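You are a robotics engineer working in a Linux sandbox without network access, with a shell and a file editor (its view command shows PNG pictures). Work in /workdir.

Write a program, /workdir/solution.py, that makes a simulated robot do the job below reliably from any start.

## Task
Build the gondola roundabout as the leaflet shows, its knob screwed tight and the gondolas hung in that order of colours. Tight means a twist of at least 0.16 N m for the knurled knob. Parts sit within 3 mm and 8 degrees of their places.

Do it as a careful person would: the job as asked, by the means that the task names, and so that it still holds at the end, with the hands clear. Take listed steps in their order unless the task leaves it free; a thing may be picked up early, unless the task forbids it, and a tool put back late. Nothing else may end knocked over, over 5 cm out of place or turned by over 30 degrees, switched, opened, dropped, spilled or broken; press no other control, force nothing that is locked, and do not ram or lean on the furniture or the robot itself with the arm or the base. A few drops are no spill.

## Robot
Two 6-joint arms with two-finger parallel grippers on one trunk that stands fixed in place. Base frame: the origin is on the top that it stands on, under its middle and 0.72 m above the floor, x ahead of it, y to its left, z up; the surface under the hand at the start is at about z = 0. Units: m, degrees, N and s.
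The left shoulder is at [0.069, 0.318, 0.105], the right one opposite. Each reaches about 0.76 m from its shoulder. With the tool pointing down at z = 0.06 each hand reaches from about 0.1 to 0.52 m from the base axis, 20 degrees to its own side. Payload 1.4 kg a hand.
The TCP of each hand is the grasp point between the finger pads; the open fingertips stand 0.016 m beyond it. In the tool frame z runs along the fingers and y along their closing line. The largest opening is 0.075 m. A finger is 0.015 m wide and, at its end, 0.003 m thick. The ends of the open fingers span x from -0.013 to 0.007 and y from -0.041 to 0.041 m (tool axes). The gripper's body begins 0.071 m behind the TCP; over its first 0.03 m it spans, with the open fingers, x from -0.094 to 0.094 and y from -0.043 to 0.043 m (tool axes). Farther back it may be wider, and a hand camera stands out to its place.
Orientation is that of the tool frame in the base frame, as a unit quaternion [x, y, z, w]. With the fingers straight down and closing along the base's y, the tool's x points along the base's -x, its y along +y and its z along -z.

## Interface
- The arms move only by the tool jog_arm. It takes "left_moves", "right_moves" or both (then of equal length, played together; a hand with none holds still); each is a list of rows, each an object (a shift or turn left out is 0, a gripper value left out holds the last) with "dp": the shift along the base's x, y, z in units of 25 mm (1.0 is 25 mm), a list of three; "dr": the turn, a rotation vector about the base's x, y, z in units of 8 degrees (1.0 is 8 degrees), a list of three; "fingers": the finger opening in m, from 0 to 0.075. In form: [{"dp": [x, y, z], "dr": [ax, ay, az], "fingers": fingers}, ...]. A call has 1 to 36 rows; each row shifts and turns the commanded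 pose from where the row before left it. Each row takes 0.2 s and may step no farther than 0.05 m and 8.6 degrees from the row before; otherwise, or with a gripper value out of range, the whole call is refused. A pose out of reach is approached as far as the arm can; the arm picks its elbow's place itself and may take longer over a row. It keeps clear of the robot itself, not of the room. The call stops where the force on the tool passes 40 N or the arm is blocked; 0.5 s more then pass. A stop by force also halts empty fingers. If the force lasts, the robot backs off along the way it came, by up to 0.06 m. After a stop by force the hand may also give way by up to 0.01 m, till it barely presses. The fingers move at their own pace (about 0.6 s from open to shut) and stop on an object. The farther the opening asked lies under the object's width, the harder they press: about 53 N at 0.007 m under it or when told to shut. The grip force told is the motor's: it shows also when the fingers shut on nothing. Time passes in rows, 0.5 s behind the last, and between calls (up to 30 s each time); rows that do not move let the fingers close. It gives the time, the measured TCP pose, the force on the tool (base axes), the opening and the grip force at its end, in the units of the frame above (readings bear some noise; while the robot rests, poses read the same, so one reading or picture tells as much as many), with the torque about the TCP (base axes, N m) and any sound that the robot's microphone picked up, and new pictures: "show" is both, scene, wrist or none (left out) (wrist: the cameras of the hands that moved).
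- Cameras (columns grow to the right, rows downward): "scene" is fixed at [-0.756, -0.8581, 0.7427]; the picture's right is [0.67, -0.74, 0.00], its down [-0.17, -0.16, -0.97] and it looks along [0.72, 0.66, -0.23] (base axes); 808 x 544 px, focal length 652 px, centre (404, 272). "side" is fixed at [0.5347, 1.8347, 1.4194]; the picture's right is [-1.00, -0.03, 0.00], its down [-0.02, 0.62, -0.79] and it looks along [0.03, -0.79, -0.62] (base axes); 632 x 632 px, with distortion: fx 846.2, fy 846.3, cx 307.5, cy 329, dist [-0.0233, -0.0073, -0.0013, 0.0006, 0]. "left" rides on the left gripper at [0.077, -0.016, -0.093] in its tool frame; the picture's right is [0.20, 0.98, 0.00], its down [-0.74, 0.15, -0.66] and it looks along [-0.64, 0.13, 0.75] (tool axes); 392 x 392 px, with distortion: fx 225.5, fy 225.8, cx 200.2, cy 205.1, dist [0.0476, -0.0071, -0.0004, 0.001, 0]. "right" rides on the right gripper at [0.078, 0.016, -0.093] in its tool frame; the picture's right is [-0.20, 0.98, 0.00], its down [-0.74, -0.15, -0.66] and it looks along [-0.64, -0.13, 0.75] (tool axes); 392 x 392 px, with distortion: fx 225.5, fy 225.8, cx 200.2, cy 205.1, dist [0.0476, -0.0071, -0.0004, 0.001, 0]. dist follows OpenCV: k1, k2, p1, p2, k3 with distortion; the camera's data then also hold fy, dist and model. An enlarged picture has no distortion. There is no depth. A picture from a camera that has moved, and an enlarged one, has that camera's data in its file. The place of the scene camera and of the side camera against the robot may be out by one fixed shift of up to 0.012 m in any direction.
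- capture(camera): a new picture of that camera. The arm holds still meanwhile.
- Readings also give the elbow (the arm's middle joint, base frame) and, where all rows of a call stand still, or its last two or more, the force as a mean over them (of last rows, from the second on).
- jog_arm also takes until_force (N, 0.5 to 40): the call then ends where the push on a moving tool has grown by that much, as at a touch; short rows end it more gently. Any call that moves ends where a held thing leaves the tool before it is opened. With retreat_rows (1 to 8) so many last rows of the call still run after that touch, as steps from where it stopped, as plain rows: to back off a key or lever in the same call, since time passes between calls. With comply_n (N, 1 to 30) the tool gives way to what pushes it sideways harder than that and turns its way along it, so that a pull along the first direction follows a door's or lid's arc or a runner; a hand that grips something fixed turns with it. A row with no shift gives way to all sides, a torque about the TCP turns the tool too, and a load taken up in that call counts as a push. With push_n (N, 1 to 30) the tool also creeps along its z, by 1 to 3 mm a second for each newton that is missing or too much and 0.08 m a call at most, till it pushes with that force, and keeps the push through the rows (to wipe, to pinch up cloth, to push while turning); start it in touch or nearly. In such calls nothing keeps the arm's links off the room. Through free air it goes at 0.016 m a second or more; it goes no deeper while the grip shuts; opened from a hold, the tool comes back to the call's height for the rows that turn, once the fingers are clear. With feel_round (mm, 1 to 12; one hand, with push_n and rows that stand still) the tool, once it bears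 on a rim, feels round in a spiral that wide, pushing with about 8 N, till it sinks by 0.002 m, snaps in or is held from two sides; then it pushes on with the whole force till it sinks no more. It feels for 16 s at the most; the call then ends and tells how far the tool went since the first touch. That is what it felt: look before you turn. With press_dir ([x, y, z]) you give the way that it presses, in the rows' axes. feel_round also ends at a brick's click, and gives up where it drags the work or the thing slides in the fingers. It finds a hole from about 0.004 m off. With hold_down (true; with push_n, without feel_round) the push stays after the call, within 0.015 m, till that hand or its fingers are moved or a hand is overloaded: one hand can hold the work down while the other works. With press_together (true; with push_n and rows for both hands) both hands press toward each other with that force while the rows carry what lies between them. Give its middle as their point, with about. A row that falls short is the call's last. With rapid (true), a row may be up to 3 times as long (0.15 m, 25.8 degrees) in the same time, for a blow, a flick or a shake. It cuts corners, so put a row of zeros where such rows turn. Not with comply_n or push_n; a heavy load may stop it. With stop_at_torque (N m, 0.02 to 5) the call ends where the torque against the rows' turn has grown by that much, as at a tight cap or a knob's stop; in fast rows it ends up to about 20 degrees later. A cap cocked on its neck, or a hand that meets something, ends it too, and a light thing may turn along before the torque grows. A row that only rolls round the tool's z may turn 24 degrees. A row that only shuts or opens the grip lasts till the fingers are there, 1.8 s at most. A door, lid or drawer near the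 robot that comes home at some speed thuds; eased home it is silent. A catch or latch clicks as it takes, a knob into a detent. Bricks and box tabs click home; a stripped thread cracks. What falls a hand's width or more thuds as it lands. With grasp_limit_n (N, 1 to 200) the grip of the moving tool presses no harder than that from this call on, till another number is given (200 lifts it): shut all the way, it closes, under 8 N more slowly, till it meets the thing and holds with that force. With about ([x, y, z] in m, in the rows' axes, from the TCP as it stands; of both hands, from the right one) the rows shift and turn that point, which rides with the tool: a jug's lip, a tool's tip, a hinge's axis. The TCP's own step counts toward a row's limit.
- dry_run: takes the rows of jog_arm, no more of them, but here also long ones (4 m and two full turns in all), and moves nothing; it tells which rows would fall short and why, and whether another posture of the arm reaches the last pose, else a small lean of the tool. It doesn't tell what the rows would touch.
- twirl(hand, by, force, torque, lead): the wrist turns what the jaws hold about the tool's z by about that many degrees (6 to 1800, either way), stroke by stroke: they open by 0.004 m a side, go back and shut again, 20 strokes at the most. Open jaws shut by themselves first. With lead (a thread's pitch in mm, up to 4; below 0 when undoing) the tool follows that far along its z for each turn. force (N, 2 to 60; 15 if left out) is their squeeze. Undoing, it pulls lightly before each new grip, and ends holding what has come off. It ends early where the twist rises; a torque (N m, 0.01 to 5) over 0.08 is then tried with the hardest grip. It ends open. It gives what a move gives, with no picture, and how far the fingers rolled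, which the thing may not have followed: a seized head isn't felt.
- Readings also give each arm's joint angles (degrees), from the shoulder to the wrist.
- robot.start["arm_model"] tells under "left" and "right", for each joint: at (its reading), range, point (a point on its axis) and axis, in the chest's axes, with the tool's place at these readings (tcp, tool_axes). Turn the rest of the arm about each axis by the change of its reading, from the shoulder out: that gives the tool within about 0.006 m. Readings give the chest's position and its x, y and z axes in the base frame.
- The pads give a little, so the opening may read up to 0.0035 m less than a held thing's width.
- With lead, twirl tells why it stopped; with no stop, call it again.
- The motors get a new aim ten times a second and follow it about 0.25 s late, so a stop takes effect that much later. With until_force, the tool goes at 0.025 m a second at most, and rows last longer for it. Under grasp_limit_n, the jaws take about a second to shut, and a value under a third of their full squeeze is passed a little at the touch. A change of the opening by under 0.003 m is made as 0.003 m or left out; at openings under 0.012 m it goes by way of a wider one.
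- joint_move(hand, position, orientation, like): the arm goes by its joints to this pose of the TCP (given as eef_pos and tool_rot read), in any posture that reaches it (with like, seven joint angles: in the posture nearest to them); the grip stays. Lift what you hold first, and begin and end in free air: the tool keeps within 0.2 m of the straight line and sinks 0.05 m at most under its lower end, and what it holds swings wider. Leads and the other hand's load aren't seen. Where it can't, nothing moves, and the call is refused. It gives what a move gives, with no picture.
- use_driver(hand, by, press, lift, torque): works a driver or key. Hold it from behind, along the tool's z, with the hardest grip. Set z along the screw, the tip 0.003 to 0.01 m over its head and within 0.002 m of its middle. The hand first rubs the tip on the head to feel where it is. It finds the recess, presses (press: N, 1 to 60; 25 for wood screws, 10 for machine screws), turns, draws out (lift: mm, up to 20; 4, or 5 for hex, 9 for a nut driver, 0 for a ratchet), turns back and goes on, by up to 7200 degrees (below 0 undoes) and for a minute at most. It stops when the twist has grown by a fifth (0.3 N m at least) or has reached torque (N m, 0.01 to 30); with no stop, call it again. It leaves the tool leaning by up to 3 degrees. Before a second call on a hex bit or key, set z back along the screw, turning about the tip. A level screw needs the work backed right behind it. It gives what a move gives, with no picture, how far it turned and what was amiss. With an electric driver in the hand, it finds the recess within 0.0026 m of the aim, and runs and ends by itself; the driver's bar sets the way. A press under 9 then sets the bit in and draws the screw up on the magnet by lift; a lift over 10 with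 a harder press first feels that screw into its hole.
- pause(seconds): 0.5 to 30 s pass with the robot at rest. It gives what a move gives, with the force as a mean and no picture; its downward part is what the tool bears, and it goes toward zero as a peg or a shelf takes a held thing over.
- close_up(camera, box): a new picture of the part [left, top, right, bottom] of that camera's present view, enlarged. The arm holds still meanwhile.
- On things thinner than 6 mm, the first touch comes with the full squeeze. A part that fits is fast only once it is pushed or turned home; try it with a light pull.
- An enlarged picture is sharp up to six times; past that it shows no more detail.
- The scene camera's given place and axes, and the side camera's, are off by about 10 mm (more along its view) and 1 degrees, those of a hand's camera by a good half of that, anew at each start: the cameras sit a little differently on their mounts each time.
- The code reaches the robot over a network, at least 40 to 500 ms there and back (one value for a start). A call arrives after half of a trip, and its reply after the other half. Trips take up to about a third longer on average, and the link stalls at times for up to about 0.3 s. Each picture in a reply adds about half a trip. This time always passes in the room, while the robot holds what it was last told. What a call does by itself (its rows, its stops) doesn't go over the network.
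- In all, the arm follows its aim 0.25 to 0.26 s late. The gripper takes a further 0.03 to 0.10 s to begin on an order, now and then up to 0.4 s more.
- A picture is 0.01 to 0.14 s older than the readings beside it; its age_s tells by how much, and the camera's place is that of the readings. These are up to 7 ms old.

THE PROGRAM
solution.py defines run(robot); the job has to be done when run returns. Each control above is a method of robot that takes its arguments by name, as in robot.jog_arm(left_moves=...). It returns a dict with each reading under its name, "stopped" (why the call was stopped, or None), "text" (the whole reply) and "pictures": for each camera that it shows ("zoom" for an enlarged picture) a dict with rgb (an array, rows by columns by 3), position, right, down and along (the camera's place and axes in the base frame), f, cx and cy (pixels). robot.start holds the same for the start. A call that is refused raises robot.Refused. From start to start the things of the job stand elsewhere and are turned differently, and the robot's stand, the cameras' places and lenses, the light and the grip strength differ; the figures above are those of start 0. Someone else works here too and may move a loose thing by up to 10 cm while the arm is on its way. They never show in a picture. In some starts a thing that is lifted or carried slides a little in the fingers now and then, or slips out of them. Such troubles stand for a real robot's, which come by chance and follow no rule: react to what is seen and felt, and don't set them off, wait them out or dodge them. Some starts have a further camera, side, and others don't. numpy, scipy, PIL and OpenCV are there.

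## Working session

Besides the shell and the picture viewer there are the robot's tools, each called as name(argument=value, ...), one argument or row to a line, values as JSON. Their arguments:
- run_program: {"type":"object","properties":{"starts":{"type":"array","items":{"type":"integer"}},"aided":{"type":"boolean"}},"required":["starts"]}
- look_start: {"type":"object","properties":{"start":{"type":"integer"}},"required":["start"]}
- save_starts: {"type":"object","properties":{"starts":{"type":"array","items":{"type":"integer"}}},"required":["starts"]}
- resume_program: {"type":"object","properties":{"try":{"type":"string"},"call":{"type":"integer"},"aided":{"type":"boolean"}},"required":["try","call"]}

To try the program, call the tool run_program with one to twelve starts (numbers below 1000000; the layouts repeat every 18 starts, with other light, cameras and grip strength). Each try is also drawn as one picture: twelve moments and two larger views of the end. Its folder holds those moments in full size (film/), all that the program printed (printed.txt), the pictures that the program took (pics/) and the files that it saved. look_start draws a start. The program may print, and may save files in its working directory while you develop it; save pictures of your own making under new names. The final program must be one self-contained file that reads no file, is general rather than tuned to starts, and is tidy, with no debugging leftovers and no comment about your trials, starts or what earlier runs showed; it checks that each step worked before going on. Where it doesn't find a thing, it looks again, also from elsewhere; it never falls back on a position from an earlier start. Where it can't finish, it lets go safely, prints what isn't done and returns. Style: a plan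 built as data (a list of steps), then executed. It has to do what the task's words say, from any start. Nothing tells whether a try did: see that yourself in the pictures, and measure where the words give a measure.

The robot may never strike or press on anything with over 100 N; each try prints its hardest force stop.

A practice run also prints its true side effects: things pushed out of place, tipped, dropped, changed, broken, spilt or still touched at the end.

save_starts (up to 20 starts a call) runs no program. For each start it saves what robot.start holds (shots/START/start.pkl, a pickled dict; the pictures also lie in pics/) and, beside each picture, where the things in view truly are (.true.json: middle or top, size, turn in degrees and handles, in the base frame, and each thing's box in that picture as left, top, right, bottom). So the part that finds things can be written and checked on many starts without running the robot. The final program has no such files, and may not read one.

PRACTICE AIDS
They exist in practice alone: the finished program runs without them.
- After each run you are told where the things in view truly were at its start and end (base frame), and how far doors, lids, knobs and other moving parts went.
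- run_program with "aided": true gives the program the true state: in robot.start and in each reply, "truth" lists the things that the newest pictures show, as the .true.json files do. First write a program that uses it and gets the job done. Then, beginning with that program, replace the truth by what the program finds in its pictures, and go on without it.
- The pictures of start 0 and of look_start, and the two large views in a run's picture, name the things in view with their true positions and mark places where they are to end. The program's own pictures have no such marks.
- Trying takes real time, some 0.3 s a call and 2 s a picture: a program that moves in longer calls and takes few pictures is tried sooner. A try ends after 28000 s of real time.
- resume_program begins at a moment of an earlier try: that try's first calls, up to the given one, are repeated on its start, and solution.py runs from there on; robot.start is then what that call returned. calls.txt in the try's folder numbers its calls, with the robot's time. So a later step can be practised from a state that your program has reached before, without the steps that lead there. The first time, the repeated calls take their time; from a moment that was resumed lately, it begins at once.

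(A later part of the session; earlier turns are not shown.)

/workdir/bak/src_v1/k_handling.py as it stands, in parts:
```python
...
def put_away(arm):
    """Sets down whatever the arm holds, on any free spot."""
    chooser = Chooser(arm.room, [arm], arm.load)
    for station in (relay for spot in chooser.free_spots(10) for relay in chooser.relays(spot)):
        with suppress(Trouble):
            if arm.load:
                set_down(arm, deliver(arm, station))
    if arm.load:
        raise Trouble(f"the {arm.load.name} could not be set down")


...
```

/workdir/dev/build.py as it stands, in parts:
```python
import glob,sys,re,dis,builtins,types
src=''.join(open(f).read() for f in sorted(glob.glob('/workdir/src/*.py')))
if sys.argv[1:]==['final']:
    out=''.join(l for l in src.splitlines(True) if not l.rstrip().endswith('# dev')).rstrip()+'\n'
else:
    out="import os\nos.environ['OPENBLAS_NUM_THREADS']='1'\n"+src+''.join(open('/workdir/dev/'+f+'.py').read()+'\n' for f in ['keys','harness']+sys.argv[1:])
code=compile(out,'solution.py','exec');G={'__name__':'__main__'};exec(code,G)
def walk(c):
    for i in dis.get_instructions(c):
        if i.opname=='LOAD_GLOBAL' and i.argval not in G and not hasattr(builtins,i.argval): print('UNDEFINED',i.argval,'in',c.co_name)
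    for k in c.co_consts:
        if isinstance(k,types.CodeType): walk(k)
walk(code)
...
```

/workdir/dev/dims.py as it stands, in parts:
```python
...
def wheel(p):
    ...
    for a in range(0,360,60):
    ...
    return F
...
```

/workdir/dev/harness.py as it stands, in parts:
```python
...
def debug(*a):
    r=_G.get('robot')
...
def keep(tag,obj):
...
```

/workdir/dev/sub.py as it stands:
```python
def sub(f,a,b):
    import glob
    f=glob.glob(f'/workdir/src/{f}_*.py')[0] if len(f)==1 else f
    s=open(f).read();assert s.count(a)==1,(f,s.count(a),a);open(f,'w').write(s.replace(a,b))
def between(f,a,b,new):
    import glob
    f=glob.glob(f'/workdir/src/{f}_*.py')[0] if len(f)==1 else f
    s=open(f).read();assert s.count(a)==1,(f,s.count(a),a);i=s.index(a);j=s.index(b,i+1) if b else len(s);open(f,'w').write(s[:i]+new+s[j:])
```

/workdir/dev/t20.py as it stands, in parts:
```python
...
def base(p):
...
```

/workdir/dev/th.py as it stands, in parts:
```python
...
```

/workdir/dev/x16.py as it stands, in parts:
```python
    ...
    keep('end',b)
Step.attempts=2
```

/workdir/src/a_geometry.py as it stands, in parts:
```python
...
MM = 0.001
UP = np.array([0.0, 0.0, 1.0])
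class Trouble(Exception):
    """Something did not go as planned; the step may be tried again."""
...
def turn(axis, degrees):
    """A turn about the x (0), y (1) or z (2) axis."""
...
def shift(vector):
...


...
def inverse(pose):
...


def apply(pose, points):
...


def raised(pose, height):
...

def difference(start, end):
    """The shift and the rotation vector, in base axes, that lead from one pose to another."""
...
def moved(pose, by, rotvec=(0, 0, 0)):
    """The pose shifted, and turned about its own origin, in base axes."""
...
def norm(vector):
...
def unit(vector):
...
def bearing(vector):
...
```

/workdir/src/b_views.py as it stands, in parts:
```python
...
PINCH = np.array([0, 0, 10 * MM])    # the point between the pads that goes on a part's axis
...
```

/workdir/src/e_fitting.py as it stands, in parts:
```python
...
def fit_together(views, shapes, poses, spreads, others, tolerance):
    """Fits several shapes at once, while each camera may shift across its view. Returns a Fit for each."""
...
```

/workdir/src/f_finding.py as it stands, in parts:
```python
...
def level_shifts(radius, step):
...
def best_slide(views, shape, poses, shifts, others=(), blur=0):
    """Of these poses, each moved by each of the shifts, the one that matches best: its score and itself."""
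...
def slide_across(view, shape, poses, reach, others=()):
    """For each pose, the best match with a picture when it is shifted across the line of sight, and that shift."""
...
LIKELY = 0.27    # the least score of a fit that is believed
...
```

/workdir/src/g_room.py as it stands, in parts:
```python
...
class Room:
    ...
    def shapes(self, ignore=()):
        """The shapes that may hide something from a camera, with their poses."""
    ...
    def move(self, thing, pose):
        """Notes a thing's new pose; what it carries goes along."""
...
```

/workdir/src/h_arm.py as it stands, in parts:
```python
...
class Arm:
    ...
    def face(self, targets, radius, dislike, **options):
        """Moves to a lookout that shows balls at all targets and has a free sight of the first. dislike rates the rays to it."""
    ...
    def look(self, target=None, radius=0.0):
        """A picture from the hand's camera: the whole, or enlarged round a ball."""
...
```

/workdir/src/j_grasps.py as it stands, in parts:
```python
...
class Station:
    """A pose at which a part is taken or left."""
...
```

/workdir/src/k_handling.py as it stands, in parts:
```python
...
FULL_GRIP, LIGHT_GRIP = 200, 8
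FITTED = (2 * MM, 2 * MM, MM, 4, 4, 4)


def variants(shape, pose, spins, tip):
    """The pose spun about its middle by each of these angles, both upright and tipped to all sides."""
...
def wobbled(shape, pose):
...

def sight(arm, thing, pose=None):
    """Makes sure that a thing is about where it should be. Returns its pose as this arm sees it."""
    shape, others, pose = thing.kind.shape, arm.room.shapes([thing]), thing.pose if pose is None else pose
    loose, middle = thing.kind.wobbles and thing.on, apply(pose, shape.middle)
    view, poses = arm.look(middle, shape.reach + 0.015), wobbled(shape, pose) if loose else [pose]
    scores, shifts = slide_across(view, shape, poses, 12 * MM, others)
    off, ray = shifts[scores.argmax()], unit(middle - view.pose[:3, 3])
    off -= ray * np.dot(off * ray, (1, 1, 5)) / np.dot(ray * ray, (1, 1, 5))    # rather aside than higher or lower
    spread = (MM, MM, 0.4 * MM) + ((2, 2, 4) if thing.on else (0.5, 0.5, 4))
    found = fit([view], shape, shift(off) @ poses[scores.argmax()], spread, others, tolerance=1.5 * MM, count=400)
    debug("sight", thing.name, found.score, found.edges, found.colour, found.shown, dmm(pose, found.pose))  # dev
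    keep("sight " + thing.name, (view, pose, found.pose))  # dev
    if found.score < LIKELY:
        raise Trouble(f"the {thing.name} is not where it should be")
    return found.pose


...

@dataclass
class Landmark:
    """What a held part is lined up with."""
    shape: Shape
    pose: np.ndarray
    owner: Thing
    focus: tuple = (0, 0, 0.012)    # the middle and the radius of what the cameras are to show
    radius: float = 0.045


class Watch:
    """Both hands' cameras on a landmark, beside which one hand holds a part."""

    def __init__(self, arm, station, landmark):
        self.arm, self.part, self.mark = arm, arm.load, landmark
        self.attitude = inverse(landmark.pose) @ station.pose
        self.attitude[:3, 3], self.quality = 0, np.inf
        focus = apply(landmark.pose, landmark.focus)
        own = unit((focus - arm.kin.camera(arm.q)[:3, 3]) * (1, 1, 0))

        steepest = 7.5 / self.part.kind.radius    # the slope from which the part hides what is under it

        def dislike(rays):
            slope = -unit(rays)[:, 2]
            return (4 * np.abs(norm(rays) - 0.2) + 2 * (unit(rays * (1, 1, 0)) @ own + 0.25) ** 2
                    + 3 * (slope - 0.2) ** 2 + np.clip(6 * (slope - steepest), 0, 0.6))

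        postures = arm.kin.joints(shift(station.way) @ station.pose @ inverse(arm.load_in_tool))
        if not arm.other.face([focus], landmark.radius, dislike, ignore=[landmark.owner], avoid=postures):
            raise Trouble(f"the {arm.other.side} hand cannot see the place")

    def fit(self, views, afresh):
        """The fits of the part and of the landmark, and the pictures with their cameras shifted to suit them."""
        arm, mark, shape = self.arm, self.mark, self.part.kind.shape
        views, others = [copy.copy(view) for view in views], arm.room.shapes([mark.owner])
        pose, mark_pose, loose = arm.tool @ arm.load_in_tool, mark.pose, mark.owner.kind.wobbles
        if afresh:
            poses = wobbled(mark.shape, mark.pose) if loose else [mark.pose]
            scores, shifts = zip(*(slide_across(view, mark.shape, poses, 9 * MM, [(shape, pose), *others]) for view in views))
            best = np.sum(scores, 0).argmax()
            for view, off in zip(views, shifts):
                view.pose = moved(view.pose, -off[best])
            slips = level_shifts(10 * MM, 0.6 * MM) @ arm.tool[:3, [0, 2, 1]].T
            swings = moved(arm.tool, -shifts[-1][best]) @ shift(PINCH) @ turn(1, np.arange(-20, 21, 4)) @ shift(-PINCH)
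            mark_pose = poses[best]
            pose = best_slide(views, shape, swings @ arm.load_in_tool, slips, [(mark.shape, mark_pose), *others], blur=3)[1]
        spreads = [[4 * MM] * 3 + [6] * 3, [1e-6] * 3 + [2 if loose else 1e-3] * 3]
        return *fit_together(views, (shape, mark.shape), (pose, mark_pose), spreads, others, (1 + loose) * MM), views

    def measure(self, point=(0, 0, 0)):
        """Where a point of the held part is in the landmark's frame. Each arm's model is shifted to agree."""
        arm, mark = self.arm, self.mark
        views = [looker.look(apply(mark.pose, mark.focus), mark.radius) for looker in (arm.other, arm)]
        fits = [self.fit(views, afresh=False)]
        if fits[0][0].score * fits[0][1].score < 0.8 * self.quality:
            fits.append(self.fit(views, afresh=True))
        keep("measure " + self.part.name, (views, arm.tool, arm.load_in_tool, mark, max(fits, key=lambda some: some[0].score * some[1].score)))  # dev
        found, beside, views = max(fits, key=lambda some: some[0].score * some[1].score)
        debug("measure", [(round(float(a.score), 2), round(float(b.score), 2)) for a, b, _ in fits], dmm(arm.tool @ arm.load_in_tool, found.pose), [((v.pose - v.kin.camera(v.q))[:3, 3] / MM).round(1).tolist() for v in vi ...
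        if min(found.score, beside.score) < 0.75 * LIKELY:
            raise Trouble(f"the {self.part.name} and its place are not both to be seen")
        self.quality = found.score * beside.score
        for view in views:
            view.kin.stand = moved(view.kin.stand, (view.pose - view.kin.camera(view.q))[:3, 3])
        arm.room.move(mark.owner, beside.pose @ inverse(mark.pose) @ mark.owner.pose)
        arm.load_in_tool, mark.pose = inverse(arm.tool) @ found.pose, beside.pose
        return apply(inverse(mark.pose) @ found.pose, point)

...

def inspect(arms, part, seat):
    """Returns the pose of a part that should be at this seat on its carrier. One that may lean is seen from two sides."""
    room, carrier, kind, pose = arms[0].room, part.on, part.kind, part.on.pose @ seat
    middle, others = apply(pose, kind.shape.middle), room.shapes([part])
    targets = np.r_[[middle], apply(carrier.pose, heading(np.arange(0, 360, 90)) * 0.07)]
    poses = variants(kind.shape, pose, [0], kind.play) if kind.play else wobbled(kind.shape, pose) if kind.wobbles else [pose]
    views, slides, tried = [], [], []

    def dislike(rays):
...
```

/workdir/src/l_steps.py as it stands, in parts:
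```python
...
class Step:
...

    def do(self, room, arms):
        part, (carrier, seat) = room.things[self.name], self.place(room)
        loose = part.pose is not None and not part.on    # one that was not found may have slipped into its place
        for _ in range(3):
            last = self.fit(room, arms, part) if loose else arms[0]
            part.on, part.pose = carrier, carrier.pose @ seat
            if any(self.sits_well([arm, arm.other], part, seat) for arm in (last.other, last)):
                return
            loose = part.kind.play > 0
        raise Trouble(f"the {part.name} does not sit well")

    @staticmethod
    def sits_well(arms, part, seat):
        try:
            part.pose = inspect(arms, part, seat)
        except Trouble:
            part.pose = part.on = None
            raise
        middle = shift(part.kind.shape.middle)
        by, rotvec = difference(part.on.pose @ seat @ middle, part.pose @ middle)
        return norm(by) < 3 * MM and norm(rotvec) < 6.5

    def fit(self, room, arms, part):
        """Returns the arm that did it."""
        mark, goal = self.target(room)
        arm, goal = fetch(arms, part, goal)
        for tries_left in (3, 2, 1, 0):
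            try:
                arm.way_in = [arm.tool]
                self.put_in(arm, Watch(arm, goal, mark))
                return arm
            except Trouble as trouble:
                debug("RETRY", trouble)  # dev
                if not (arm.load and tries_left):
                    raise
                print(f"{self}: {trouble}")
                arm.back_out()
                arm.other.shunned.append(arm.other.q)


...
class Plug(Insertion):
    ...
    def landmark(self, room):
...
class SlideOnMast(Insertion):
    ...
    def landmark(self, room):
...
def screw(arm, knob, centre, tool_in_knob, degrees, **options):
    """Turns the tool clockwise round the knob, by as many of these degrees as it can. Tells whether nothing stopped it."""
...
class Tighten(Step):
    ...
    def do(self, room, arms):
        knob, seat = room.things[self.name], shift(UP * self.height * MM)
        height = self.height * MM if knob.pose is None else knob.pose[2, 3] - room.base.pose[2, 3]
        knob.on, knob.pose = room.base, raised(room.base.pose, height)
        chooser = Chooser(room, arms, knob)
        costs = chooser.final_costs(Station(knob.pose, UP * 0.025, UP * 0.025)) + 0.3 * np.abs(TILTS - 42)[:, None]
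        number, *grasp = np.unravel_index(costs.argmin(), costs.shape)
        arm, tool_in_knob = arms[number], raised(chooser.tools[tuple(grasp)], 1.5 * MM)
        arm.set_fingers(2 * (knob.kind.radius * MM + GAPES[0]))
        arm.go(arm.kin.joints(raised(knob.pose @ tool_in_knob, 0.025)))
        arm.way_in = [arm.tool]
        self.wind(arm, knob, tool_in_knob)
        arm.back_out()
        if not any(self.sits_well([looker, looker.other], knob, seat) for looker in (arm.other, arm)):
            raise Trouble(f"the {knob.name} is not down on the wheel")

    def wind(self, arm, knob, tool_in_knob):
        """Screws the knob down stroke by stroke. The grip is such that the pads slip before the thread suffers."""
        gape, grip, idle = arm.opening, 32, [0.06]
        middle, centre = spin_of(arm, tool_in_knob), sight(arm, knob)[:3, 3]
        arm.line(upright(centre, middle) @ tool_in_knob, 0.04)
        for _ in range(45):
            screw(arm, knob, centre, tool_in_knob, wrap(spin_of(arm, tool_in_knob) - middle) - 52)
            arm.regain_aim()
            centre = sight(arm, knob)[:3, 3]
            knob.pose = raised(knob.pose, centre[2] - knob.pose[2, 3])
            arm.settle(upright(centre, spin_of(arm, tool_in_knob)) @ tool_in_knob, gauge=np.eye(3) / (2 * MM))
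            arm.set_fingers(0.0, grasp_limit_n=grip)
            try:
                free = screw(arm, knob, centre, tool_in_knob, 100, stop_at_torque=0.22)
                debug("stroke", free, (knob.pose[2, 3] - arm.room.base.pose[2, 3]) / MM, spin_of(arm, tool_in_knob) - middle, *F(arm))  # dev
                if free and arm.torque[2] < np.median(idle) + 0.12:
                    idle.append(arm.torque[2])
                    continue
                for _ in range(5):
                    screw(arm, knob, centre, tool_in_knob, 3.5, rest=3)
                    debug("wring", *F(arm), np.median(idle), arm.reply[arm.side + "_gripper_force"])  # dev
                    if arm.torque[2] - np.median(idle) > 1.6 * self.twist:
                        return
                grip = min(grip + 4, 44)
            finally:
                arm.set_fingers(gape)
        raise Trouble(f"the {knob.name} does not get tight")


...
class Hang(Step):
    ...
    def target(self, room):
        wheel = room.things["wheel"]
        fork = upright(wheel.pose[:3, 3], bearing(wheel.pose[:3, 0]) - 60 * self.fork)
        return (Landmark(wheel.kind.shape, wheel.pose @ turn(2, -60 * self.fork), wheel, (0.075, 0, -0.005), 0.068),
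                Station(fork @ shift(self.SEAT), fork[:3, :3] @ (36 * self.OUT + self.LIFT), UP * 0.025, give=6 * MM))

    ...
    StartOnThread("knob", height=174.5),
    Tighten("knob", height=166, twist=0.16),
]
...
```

```bash
cd /workdir/dev; sed -n '/^def level_shifts/,/^def slide_across/p' ../src/f_finding.py; cat > e5.py <<'EOF'
from sub import *
sub('k','''FITTED = (2 * MM, 2 * MM, MM, 4, 4, 4)
''','')
between('k','''@dataclass
class Landmark''','''class Watch''','''@dataclass
class Landmark:
    """What a part is measured against."""
    shape: Shape
    pose: np.ndarray
    owner: Thing
    focus: tuple = (0, 0, 0.012)    # the middle and the radius of what the cameras are to show
    radius: float = 0.045

    def align(self, views, others):
        """Shifts the cameras of these pictures till they show it in its place. Returns its pose, which may have wobbled."""
        poses = wobbled(self.shape, self.pose) if self.owner.kind.wobbles else [self.pose]
        scores, shifts = zip(*(slide_across(view, self.shape, poses, 9 * MM, others) for view in views))
        best = np.sum(scores, 0).argmax()
        for view, off in zip(views, shifts):
            view.pose = moved(view.pose, -off[best])
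        return poses[best]

    def fit_with(self, views, own_pose, shape, pose, others):
        """The fits of a shape that is about at this pose, and of the landmark. The cameras are shifted to suit them."""
        loose = self.owner.kind.wobbles
        spreads = [[4 * MM] * 3 + [6] * 3, [1e-6] * 3 + [2 if loose else 1e-3] * 3]
        return fit_together(views, (shape, self.shape), (pose, own_pose), spreads, others, (1 + loose) * MM)

    def note(self, room, pose):
        room.move(self.owner, pose @ inverse(self.pose) @ self.owner.pose)
        self.pose = pose


''')
between('k','''        pose, mark_pose, loose = arm.tool''','''    def measure(''','''        pose, mark_pose = arm.tool @ arm.load_in_tool, mark.pose
        if afresh:
            mark_pose = mark.align(views, [(shape, pose), *others])
            tool = views[-1].pose @ inverse(arm.kin.camera_in_tool)
            swings = tool @ shift(PINCH) @ turn(1, np.arange(-20, 21, 4)) @ shift(-PINCH) @ arm.load_in_tool
            slips = level_shifts(10 * MM, 0.6 * MM) @ tool[:3, [0, 2, 1]].T
            pose = best_slide(views, shape, swings, slips, [(mark.shape, mark_pose), *others], blur=3)[1]
        return *mark.fit_with(views, mark_pose, shape, pose, others), views

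''')
sub('k','''        arm.room.move(mark.owner, beside.pose @ inverse(mark.pose) @ mark.owner.pose)
        arm.load_in_tool, mark.pose = inverse(arm.tool) @ found.pose, beside.pose
''','''        mark.note(arm.room, beside.pose)
        arm.load_in_tool = inverse(arm.tool) @ found.pose
''')
between('k','''def inspect(arms, part, seat):''',None,'''def views_round(arms, part, mark):
    """Pictures of a fitted part from two sides."""
    views, focus = [], apply(mark.pose, mark.focus)

    def dislike(rays):
        return (4 * np.abs(norm(rays) - 0.12 - 1.3 * mark.radius) + 2 * (unit(rays)[:, 2] + 0.3) ** 2
                + 2 * sum((unit(rays) @ unit(focus - view.pose[:3, 3])) ** 4 for view in views))

    for arm in arms * 2:
        if len(views) < 2 and arm.face([part.middle, focus], 0.6 * mark.radius, dislike, ignore=[part, arm.room.base]):
            views.append(arm.look(focus, mark.radius))
    if len(views) < 2:
        raise Trouble(f"the {part.name} cannot be looked at")
    return views


def measure_fitted(views, room, part, mark):
    """The fits of a part that should be at its pose, and of what carries it."""
    kind, others = part.kind, room.shapes([part, part.on])
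    mark_pose = mark.align(views, [(kind.shape, part.pose), *others])
    poses = wobbled(kind.shape, part.pose) if kind.wobbles else variants(kind.shape, part.pose, [0], kind.play)
    shifts = np.concatenate([level_shifts(7 * MM, MM) + UP * up for up in np.arange(-4, 7) * MM])
    pose = best_slide(views, kind.shape, poses[:None if kind.play or kind.wobbles else 1], shifts,
                      [(mark.shape, mark_pose), *others], blur=2)[1]
    return mark.fit_with(views, mark_pose, kind.shape, pose, others)


def inspect(arms, part):
    """Measures where a part is on what carries it. Tells whether it is seen there at all."""
    room, carrier = arms[0].room, part.on
    middle = apply(inverse(carrier.pose), part.middle)
    rise = middle[2] - carrier.kind.height * MM
    mark = Landmark(carrier.kind.shape, carrier.pose, carrier, middle - UP * rise / 2, abs(rise) / 2 + min(part.kind.shape.reach, 0.04) + 0.035)
    views = views_round(arms, part, mark)
    keep("inspect " + part.name, (views, mark, part.pose))  # dev
    found, beside = measure_fitted(views, room, part, mark)
    debug("inspect", part.name, found.score, beside.edges, beside.shown, difference(mark.pose, beside.pose)[1].round(1))  # dev
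    seen = found.score > LIKELY and beside.edges > LIKELY
    if seen:
        mark.note(room, beside.pose)
        part.pose = found.pose
    return seen


''')
between('l','''    def do(self, room, arms):
        part, (carrier, seat)''','''    def fit(self, room, arms, part):''','''    def do(self, room, arms):
        part = room.things[self.name]
        loose = part.pose is not None and not part.on    # one that was not found may have slipped into its place
        for _ in range(3):
            last = self.fit(room, arms, part) if loose else arms[0]
            if self.sits_well(room, [last.other, last], part):
                return
            loose = part.kind.play > 0
        raise Trouble(f"the {part.name} does not sit well")

    def sits_well(self, room, arms, part):
        """Before it says no, it looks once more from elsewhere."""
        (carrier, seat), middle = self.place(room), shift(part.kind.shape.middle)
        for _ in range(2):
            part.on, part.pose = carrier, carrier.pose @ seat
            seen = inspect(arms, part)
            by, rotvec = difference(carrier.pose @ seat @ middle, part.pose @ middle)
            debug("  off", by / MM, rotvec)  # dev
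            if seen and norm(by) < 2.8 * MM and norm(rotvec[:2 if part.kind.wobbles else 3]) < 6.5:
                return True
            for arm in arms:
                arm.shunned.append(arm.q)
        if not seen:
            part.pose = part.on = None
            raise Trouble(f"the {part.name} is not in its place")
        return False

''')
between('l','''@dataclass
class Tighten(Step):''','''        chooser = Chooser''','''@dataclass
class Tighten(Step):
    height: float
    twist: float

    def place(self, room):
        return room.base, shift(UP * self.height * MM)

    def do(self, room, arms):
        knob = room.things[self.name]
        height = self.height * MM if knob.pose is None else knob.pose[2, 3] - room.base.pose[2, 3]
        knob.on, knob.pose = room.base, raised(room.base.pose, height)
''')
sub('l','if not any(self.sits_well([looker, looker.other], knob, seat) for looker in (arm.other, arm)):','if not self.sits_well(room, [arm.other, arm], knob):')
sub('l','Tighten("knob", height=166,','Tighten("knob", height=167.5,')
sub('l','''                free = screw(arm, knob, centre, tool_in_knob, 100, stop_at_torque=0.22)
''','''                screw(arm, knob, centre, tool_in_knob, 5)    # takes up the joints' friction, which would read as twist
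                free = screw(arm, knob, centre, tool_in_knob, 95, stop_at_torque=0.22)
''')
between('l','''        wheel = room.things["wheel"]
        fork = upright''','''                Station(fork''','''        wheel = room.things["wheel"]
        fork = wheel.pose @ turn(2, -60 * self.fork)
        return (Landmark(wheel.kind.shape, fork, wheel, (0.075, 0, -0.005), 0.068),
''')
sub('x16.py',"Step.attempts=2","Step.attempts=2\n")
EOF
python e5.py; cd ..; echo "037_start28 1074 12 99" > dev/resume.txt; python dev/build.py x16; sed -n '/^class Watch/,/def measure/p' src/k_handling.py
```

```text
def level_shifts(radius, step):
    steps = np.arange(-radius, radius + step / 2, step)
    shifts = np.array(list(itertools.product(steps, steps, [0.0])))
    return shifts[norm(shifts) <= radius]


def best_slide(views, shape, poses, shifts, others=(), blur=0):
    """Of these poses, each moved by each of the shifts, the one that matches best: its score and itself."""
    scores = np.mean([[slide(view, shape, pose, shifts, others, blur) for pose in poses] for view in views], 0)
    which, where = np.unravel_index(scores.argmax(), scores.shape)
    return scores.max(), shift(shifts[where]) @ poses[which]


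def slide_across(view, shape, poses, reach, others=()):
2740 lines
class Watch:
    """Both hands' cameras on a landmark, beside which one hand holds a part."""

    def __init__(self, arm, station, landmark):
        self.arm, self.part, self.mark = arm, arm.load, landmark
        self.attitude = inverse(landmark.pose) @ station.pose
        self.attitude[:3, 3], self.quality = 0, np.inf
        focus = apply(landmark.pose, landmark.focus)
        own = unit((focus - arm.kin.camera(arm.q)[:3, 3]) * (1, 1, 0))

        steepest = 7.5 / self.part.kind.radius    # the slope from which the part hides what is under it

        def dislike(rays):
            slope = -unit(rays)[:, 2]
            return (4 * np.abs(norm(rays) - 0.2) + 2 * (unit(rays * (1, 1, 0)) @ own + 0.25) ** 2
                    + 3 * (slope - 0.2) ** 2 + np.clip(6 * (slope - steepest), 0, 0.6))

        postures = arm.kin.joints(shift(station.way) @ station.pose @ inverse(arm.load_in_tool))
        if not arm.other.face([focus], landmark.radius, dislike, ignore=[landmark.owner], avoid=postures):
            raise Trouble(f"the {arm.other.side} hand cannot see the place")

    def fit(self, views, afresh):
        """The fits of the part and of the landmark, and the pictures with their cameras shifted to suit them."""
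        arm, mark, shape = self.arm, self.mark, self.part.kind.shape
        views, others = [copy.copy(view) for view in views], arm.room.shapes([mark.owner])
        pose, mark_pose = arm.tool @ arm.load_in_tool, mark.pose
        if afresh:
            mark_pose = mark.align(views, [(shape, pose), *others])
            tool = views[-1].pose @ inverse(arm.kin.camera_in_tool)
            swings = tool @ shift(PINCH) @ turn(1, np.arange(-20, 21, 4)) @ shift(-PINCH) @ arm.load_in_tool
            slips = level_shifts(10 * MM, 0.6 * MM) @ tool[:3, [0, 2, 1]].T
            pose = best_slide(views, shape, swings, slips, [(mark.shape, mark_pose), *others], blur=3)[1]
        return *mark.fit_with(views, mark_pose, shape, pose, others), views

    def measure(self, point=(0, 0, 0)):
```

```bash
cd /workdir/dev; python - <<'EOF'
from sub import *
sub('k','''        self.attitude = inverse(landmark.pose) @ station.pose
        self.attitude[:3, 3], self.quality = 0, np.inf
''','''        self.attitude, self.quality = turn(2, bearing((inverse(landmark.pose) @ station.pose)[:3, 0])), np.inf
''')
sub('k','''(1, 1, 0))

        steepest''','''(1, 1, 0))
        steepest''')
sub('k','''poses[:None if kind.play or kind.wobbles else 1], shifts,
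                      [(mark''','''poses, shifts, [(mark''')
between('k','''def sight(arm, thing''','''    debug("sight"''','''def sight(arm, thing):
    """Makes sure that a thing is about where it should be. Returns its pose as this arm sees it."""
    shape, others, pose = thing.kind.shape, arm.room.shapes([thing]), thing.pose
    view = arm.look(thing.middle, shape.reach + 0.015)
    off, ray = slide_across(view, shape, [pose], 12 * MM, others)[1][0], unit(thing.middle - view.pose[:3, 3])
    off -= ray * np.dot(off * ray, (1, 1, 5)) / np.dot(ray * ray, (1, 1, 5))    # rather aside than higher or lower
    spread = (MM, MM, 0.4 * MM) + ((2, 2, 4) if thing.on else (0.5, 0.5, 4))
    found = fit([view], shape, shift(off) @ pose, spread, others, tolerance=1.5 * MM, count=400)
''')
EOF
cd ..; python dev/build.py
```

```text
2719 lines
```

run_program(
  starts=[29,39,22,35],
  aided=true,
)

```text
start 29: the program ran to its end; ended at 3383 s after 1697 calls; force stops 0; side effects: none; picture: runs/038_start29/film.png
truly, at the start (base frame, m): roundabout base middle [0.26, 0.195, 0.098], turned -90.0 degrees; toy fir middle [0.351, 0.561, 0.044], turned 40.0 degrees; toy fir middle [0.485, 0.567, 0.014], turned -112.0 degrees; red slalom flag middle [0.365, 0.414, 0.041], turned -90.0 degrees; blue slalom flag middle [0.365, 0.346, 0.041], turned -90.0 degrees; station house middle [0.17, 0.568, 0.024], turned -99.0 degrees; station roof middle [0.18, 0.44, 0.02], turned -90.0 degrees; long mast sleeve middle [0.18, 0.355, 0.027], turned -90.0 degrees; short mast sleeve middle [0.139, -0.193, 0.021], turned -142.0 degrees; bearing ring middle [0.133, -0.368, 0.014], turned -21.0 degrees; lift wheel middle [0.313, -0.32, 0.021], turned 92.0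 degrees; red gondola middle [0.283, 0.433, 0.046], turned 96.0 degrees; yellow gondola middle [0.258, -0.194, 0.046], turned 172.0 degrees; blue gondola middle [0.252, 0.546, 0.046], turned 60.0 degrees; green gondola middle [0.357, -0.143, 0.046], turned 162.0 degrees; orange gondola middle [0.275, 0.485, 0.046], turned -90.0 degrees
truly, at the end (base frame, m): roundabout base middle [0.254, 0.204, 0.098], turned -97.0 degrees; toy fir middle [0.323, 0.117, 0.054], turned -40.0 degrees; toy fir middle [0.34, 0.273, 0.054], turned -140.0 degrees; red slalom flag middle [0.186, 0.29, 0.051], turned 82.0 degrees; blue slalom flag middle [0.168, 0.135, 0.051], turned -99.0 degrees; station house middle [0.254, 0.204, 0.046], turned -156.0 degrees; station roof middle [0.254, 0.203, 0.072], turned 138.0 degrees; long mast sleeve middle [0.254, 0.204, 0.101], turned 178.0 degrees; short mast sleeve middle [0.255, 0.204, 0.131], turned -101.0 degrees; bearing ring middle [0.254, 0.204, 0.147], turned -85.0 degrees; lift wheel middle [0.255, 0.204, 0.164], turned -160.0 degrees; red gondola middle [0.195, 0.252, 0.136], turned 46.0 degrees; yellow gondola middle [0.183, 0.176, 0.136], turned -143.0 degrees; blue gondola middle [0.242, 0.128, 0.137], turned -64.0 degrees; green gondola middle [0.313, 0.154, 0.137], turned -166.0 degrees; orange gondola middle [0.326, 0.23, 0.137], turned -103.0 degrees
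SlideOnMast(name='house', height=21, yaw=0): the house slipped out of the left hand
Tighten(name='knob', height=167.5, twist=0.16): the left arm was stopped: stopped in row 5 (left hand): the held thing left the tool; the commanded pose is now the measured one
Hang(name='purple gondola', fork=3): the purple gondola slipped out of the left hand
Hang(name='orange gondola', fork=4): the orange gondola slipped out of the left hand
The roundabout is built.

start 39: the program ran to its end; ended at 2693 s after 1329 calls; force stops 0; side effects: none; picture: runs/038_start39/film.png
truly, at the start (base frame, m): roundabout base middle [0.26, 0.195, 0.098], turned -90.0 degrees; toy fir middle [0.42, 0.526, 0.035], turned 129.0 degrees; toy fir middle [0.33, 0.568, 0.044], turned 83.0 degrees; red slalom flag middle [0.365, 0.414, 0.041], turned -90.0 degrees; blue slalom flag middle [0.365, 0.346, 0.041], turned -90.0 degrees; station house middle [0.179, 0.554, 0.024], turned 147.0 degrees; station roof middle [0.18, 0.44, 0.02], turned -90.0 degrees; long mast sleeve middle [0.192, 0.378, 0.027], turned 113.0 degrees; short mast sleeve middle [0.2, -0.215, 0.021], turned 64.0 degrees; bearing ring middle [0.144, -0.184, 0.014], turned -103.0 degrees; lift wheel middle [0.31, -0.29, 0.021], turned -90.0 degrees; red gondola middle [0.325, 0.42, 0.046], turned -4.0 degrees; yellow gondola middle [0.059, -0.108, 0.037], turned 59.0 degrees; blue gondola middle [0.265, 0.57, 0.046], turned -117.0 degrees; green gondola middle [0.27, -0.131, 0.046], turned -23.0 degrees; orange gondola middle [0.315, 0.476, 0.046], turned -14.0 degrees
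truly, at the end (base frame, m): roundabout base middle [0.26, 0.195, 0.098], turned -90.0 degrees; toy fir middle [0.338, 0.118, 0.054], turned 45.0 degrees; toy fir middle [0.338, 0.272, 0.054], turned 46.0 degrees; red slalom flag middle [0.182, 0.273, 0.051], turned 90.0 degrees; blue slalom flag middle [0.182, 0.118, 0.051], turned -89.0 degrees; station house middle [0.26, 0.195, 0.046], turned 63.0 degrees; station roof middle [0.26, 0.195, 0.072], turned -109.0 degrees; long mast sleeve middle [0.26, 0.195, 0.101], turned 83.0 degrees; short mast sleeve middle [0.26, 0.195, 0.131], turned 101.0 degrees; bearing ring middle [0.26, 0.195, 0.147], turned -59.0 degrees; lift wheel middle [0.261, 0.195, 0.164], turned -25.0 degrees; red gondola middle [0.192, 0.228, 0.137], turned -50.0 degrees; yellow gondola middle [0.196, 0.152, 0.137], turned 158.0 degrees; blue gondola middle [0.266, 0.12, 0.137], turned 120.0 degrees; green gondola middle [0.33, 0.163, 0.137], turned 20.0 degrees; orange gondola middle [0.323, 0.237, 0.137], turned -41.0 degrees
Survey: the leaflet was not found
SlideOnMast(name='long sleeve', height=73, yaw=0): the long sleeve is not where it should be
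The roundabout is built.

start 22: the program ran to its end; ended at 3183 s after 1505 calls; force stops 0; side effects: none; picture: runs/038_start22/film.png
truly, at the start (base frame, m): roundabout base middle [0.31, 0.145, 0.098], turned -90.0 degrees; toy fir middle [0.294, 0.354, 0.044], turned -117.0 degrees; toy fir middle [0.382, 0.369, 0.044], turned -87.0 degrees; red slalom flag middle [0.415, 0.364, 0.041], turned -90.0 degrees; blue slalom flag middle [0.415, 0.296, 0.041], turned -90.0 degrees; station house middle [0.23, 0.485, 0.024], turned -90.0 degrees; station roof middle [0.23, 0.39, 0.02], turned -90.0 degrees; short mast sleeve middle [0.233, -0.377, 0.021], turned 133.0 degrees; bearing ring middle [0.142, -0.223, 0.005], turned 169.0 degrees; lift wheel middle [0.36, -0.34, 0.021], turned -90.0 degrees; red gondola middle [0.535, 0.494, 0.017], turned 86.0 degrees; yellow gondola middle [0.283, -0.162, 0.046], turned 57.0 degrees; blue gondola middle [0.287, 0.515, 0.046], turned 101.0 degrees; green gondola middle [0.423, -0.18, 0.046], turned 70.0 degrees; orange gondola middle [0.376, 0.424, 0.046], turned 175.0 degrees; purple gondola middle [0.533, 0.453, 0.017], turned 95.0 degrees
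truly, at the end (base frame, m): roundabout base middle [0.31, 0.145, 0.098], turned -90.0 degrees; toy fir middle [0.389, 0.067, 0.054], turned -166.0 degrees; toy fir middle [0.389, 0.223, 0.054], turned -109.0 degrees; red slalom flag middle [0.232, 0.222, 0.051], turned -93.0 degrees; blue slalom flag middle [0.233, 0.066, 0.051], turned -90.0 degrees; station house middle [0.311, 0.145, 0.046], turned -178.0 degrees; station roof middle [0.311, 0.145, 0.072], turned -153.0 degrees; long mast sleeve middle [0.31, 0.145, 0.101], turned -132.0 degrees; short mast sleeve middle [0.31, 0.145, 0.131], turned -106.0 degrees; bearing ring middle [0.311, 0.145, 0.147], turned -89.0 degrees; lift wheel middle [0.31, 0.146, 0.164], turned -29.0 degrees; red gondola middle [0.241, 0.183, 0.137], turned 48.0 degrees; yellow gondola middle [0.245, 0.105, 0.137], turned 118.0 degrees; blue gondola middle [0.312, 0.07, 0.137], turned -9.0 degrees; green gondola middle [0.377, 0.108, 0.137], turned 131.0 degrees; orange gondola middle [0.375, 0.185, 0.137], turned 173.0 degrees
SlideOnMast(name='long sleeve', height=73, yaw=0): the long sleeve does not go in
SlideOnMast(name='long sleeve', height=73, yaw=0): the long sleeve could not be lined up
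SlideOnMast(name='long sleeve', height=73, yaw=0): the long sleeve could not be lined up
SlideOnMast(name='long sleeve', height=73, yaw=0): the long sleeve could not be lined up
The roundabout is built.

start 35: the program ran to its end; ended at 1445 s after 640 calls; force stops 0; side effects: none; picture: runs/038_start35/film.png
truly, at the start (base frame, m): roundabout base middle [0.31, 0.345, 0.098], turned -90.0 degrees; toy fir middle [0.407, 0.647, 0.044], turned -71.0 degrees; toy fir middle [0.331, 0.499, 0.044], turned -4.0 degrees; red slalom flag middle [0.415, 0.564, 0.041], turned -90.0 degrees; blue slalom flag middle [0.415, 0.496, 0.041], turned -90.0 degrees; station house middle [0.169, 0.696, 0.021], turned 57.0 degrees; station roof middle [0.261, 0.632, 0.02], turned -166.0 degrees; long mast sleeve middle [0.241, 0.486, 0.027], turned 168.0 degrees; short mast sleeve middle [0.214, -0.227, 0.021], turned -136.0 degrees; bearing ring middle [0.018, -0.081, 0.005], turned 6.0 degrees; lift wheel middle [0.363, -0.227, 0.021], turned 83.0 degrees; red gondola middle [0.325, 0.565, 0.046], turned -90.0 degrees; yellow gondola middle [0.255, 0.04, 0.046], turned -125.0 degrees; blue gondola middle [0.536, 0.561, 0.017], turned 89.0 degrees; green gondola middle [0.22, 0.138, 0.046], turned -26.0 degrees; orange gondola middle [0.378, 0.545, 0.046], turned 176.0 degrees
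truly, at the end (base frame, m): roundabout base middle [0.31, 0.345, 0.098], turned -90.0 degrees; toy fir middle [0.407, 0.647, 0.044], turned -71.0 degrees; toy fir middle [0.331, 0.499, 0.044], turned -4.0 degrees; red slalom flag middle [0.415, 0.564, 0.041], turned -90.0 degrees; blue slalom flag middle [0.244, 0.282, 0.036], turned -94.0 degrees; station house middle [0.169, 0.696, 0.021], turned 57.0 degrees; station roof middle [0.261, 0.632, 0.02], turned -166.0 degrees; long mast sleeve middle [0.241, 0.486, 0.027], turned 168.0 degrees; short mast sleeve middle [0.214, -0.227, 0.021], turned -136.0 degrees; bearing ring middle [0.018, -0.081, 0.005], turned 6.0 degrees; lift wheel middle [0.363, -0.227, 0.021], turned 84.0 degrees; red gondola middle [0.325, 0.565, 0.046], turned -90.0 degrees; blue gondola middle [0.536, 0.561, 0.017], turned 89.0 degrees; green gondola middle [0.22, 0.138, 0.046], turned -26.0 degrees; orange gondola middle [0.378, 0.545, 0.046], turned 176.0 degrees; purple gondola middle [0.298, 0.715, 0.046], turned 159.0 degrees
Plug(name='blue flag', socket='near right'): the blue flag slipped out of the left hand
Plug(name='blue flag', socket='near right'): no way to hold the blue flag was found
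Plug(name='blue flag', socket='near right'): no way to hold the blue flag was found
Plug(name='blue flag', socket='near right'): no way to hold the blue flag was found
Plug(name='blue flag', socket='near right'): no way to hold the blue flag was found
Plug(name='blue flag', socket='near right'): no way to hold the blue flag was found
Plug(name='blue flag', socket='near right'): no way to hold the blue flag was found
Giving up: Plug(name='blue flag', socket='near right') failed 7 times
Not done: Plug(name='blue flag', socket='near right')
Not done: Plug(name='red flag', socket='near left')
Not done: Plug(name='fir 1', socket='far right')
Not done: Plug(name='fir 2', socket='far left')
Not done: SlideOnMast(name='house', height=21, yaw=0)
Not done: SlideOnMast(name='roof', height=51, yaw=0)
Not done: SlideOnMast(name='long sleeve', height=73, yaw=0)
Not done: SlideOnMast(name='short sleeve', height=109, yaw=0)
Not done: SlideOnMast(name='ring', height=133, yaw=0)
Not done: SlideOnMast(name='wheel', height=142, yaw=-90)
Not done: StartOnThread(name='knob', height=174.5, yaw=0)
Not done: Tighten(name='knob', height=167.5, twist=0.16)
Not done: Recheck(step=Plug(name='blue flag', socket='near right'))
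Not done: Recheck(step=Plug(name='red flag', socket='near left'))
Not done: Recheck(step=Plug(name='fir 1', socket='far right'))
Not done: Recheck(step=Plug(name='fir 2', socket='far left'))
Not done: Hang(name='blue gondola', fork=0)
Not done: Hang(name='yellow gondola', fork=1)
Not done: Hang(name='red gondola', fork=2)
Not done: Hang(name='purple gondola', fork=3)
Not done: Hang(name='orange gondola', fork=4)
Not done: Hang(name='green gondola', fork=5)
Not done: Recheck(step=Plug(name='blue flag', socket='near right'))
Not done: Recheck(step=Plug(name='red flag', socket='near left'))
Not done: Recheck(step=Plug(name='fir 1', socket='far right'))
Not done: Recheck(step=Plug(name='fir 2', socket='far left'))
Not done: Recheck(step=Hang(name='blue gondola', fork=0))
Not done: Recheck(step=Hang(name='yellow gondola', fork=1))
Not done: Recheck(step=Hang(name='red gondola', fork=2))
Not done: Recheck(step=Hang(name='purple gondola', fork=3))
Not done: Recheck(step=Hang(name='orange gondola', fork=4))
```

```bash
cd /workdir; grep -a "=====\|RETRY\|TROUBLE" runs/038_start29/log.txt | cut -c1-130 | grep -av Recheck; cd dev; python th.py 038_start29 "base" 0 9999 0.9
```

```text
[165 t386 c28] ===== Plug(name='blue flag', socket='near right') 0
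[203 t453 c29] ===== Plug(name='red flag', socket='near left') 0
[241 t522 c31] ===== Plug(name='fir 1', socket='far right') 0
[283 t600 c35] ===== Plug(name='fir 2', socket='far left') 0
[366 t790 c65] ===== SlideOnMast(name='house', height=21, yaw=0) 0
[382 t819 c66] TROUBLE the house slipped out of the left hand
[382 t819 c66] ===== SlideOnMast(name='house', height=21, yaw=0) 1
[488 t1035 c73] ===== SlideOnMast(name='roof', height=51, yaw=0) 0
[525 t1104 c75] ===== SlideOnMast(name='long sleeve', height=73, yaw=0) 0
[570 t1176 c77] ===== SlideOnMast(name='short sleeve', height=109, yaw=0) 0
[617 t1260 c79] ===== SlideOnMast(name='ring', height=133, yaw=0) 0
[668 t1359 c82] ===== SlideOnMast(name='wheel', height=142, yaw=-90) 0
[733 t1477 c86] ===== StartOnThread(name='knob', height=174.5, yaw=0) 0
[796 t1599 c93] ===== Tighten(name='knob', height=167.5, twist=0.16) 0
[983 t1998 c96] TROUBLE the left arm was stopped: stopped in row 5 (left hand): the held thing left the tool; the commanded pose i
[983 t1998 c96] ===== Tighten(name='knob', height=167.5, twist=0.16) 1
[1109 t2269 c105] ===== Hang(name='blue gondola', fork=0) 0
[1160 t2349 c113] ===== Hang(name='yellow gondola', fork=1) 0
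[1215 t2438 c119] ===== Hang(name='red gondola', fork=2) 0
[1317 t2616 c133] ===== Hang(name='purple gondola', fork=3) 0
[1332 t2648 c135] TROUBLE the purple gondola slipped out of the left hand
[1332 t2648 c135] ===== Hang(name='purple gondola', fork=3) 1
[1460 t2910 c150] ===== Hang(name='orange gondola', fork=4) 0
[1472 t2931 c151] TROUBLE the orange gondola slipped out of the left hand
[1472 t2931 c151] ===== Hang(name='orange gondola', fork=4) 1
[1576 t3146 c162] ===== Hang(name='green gondola', fork=5) 0
1 jog_arm [0.26, 0.195, 0.098] -90.0 0
980 jog_arm [0.254, 0.204, 0.098] -97.0 0
```

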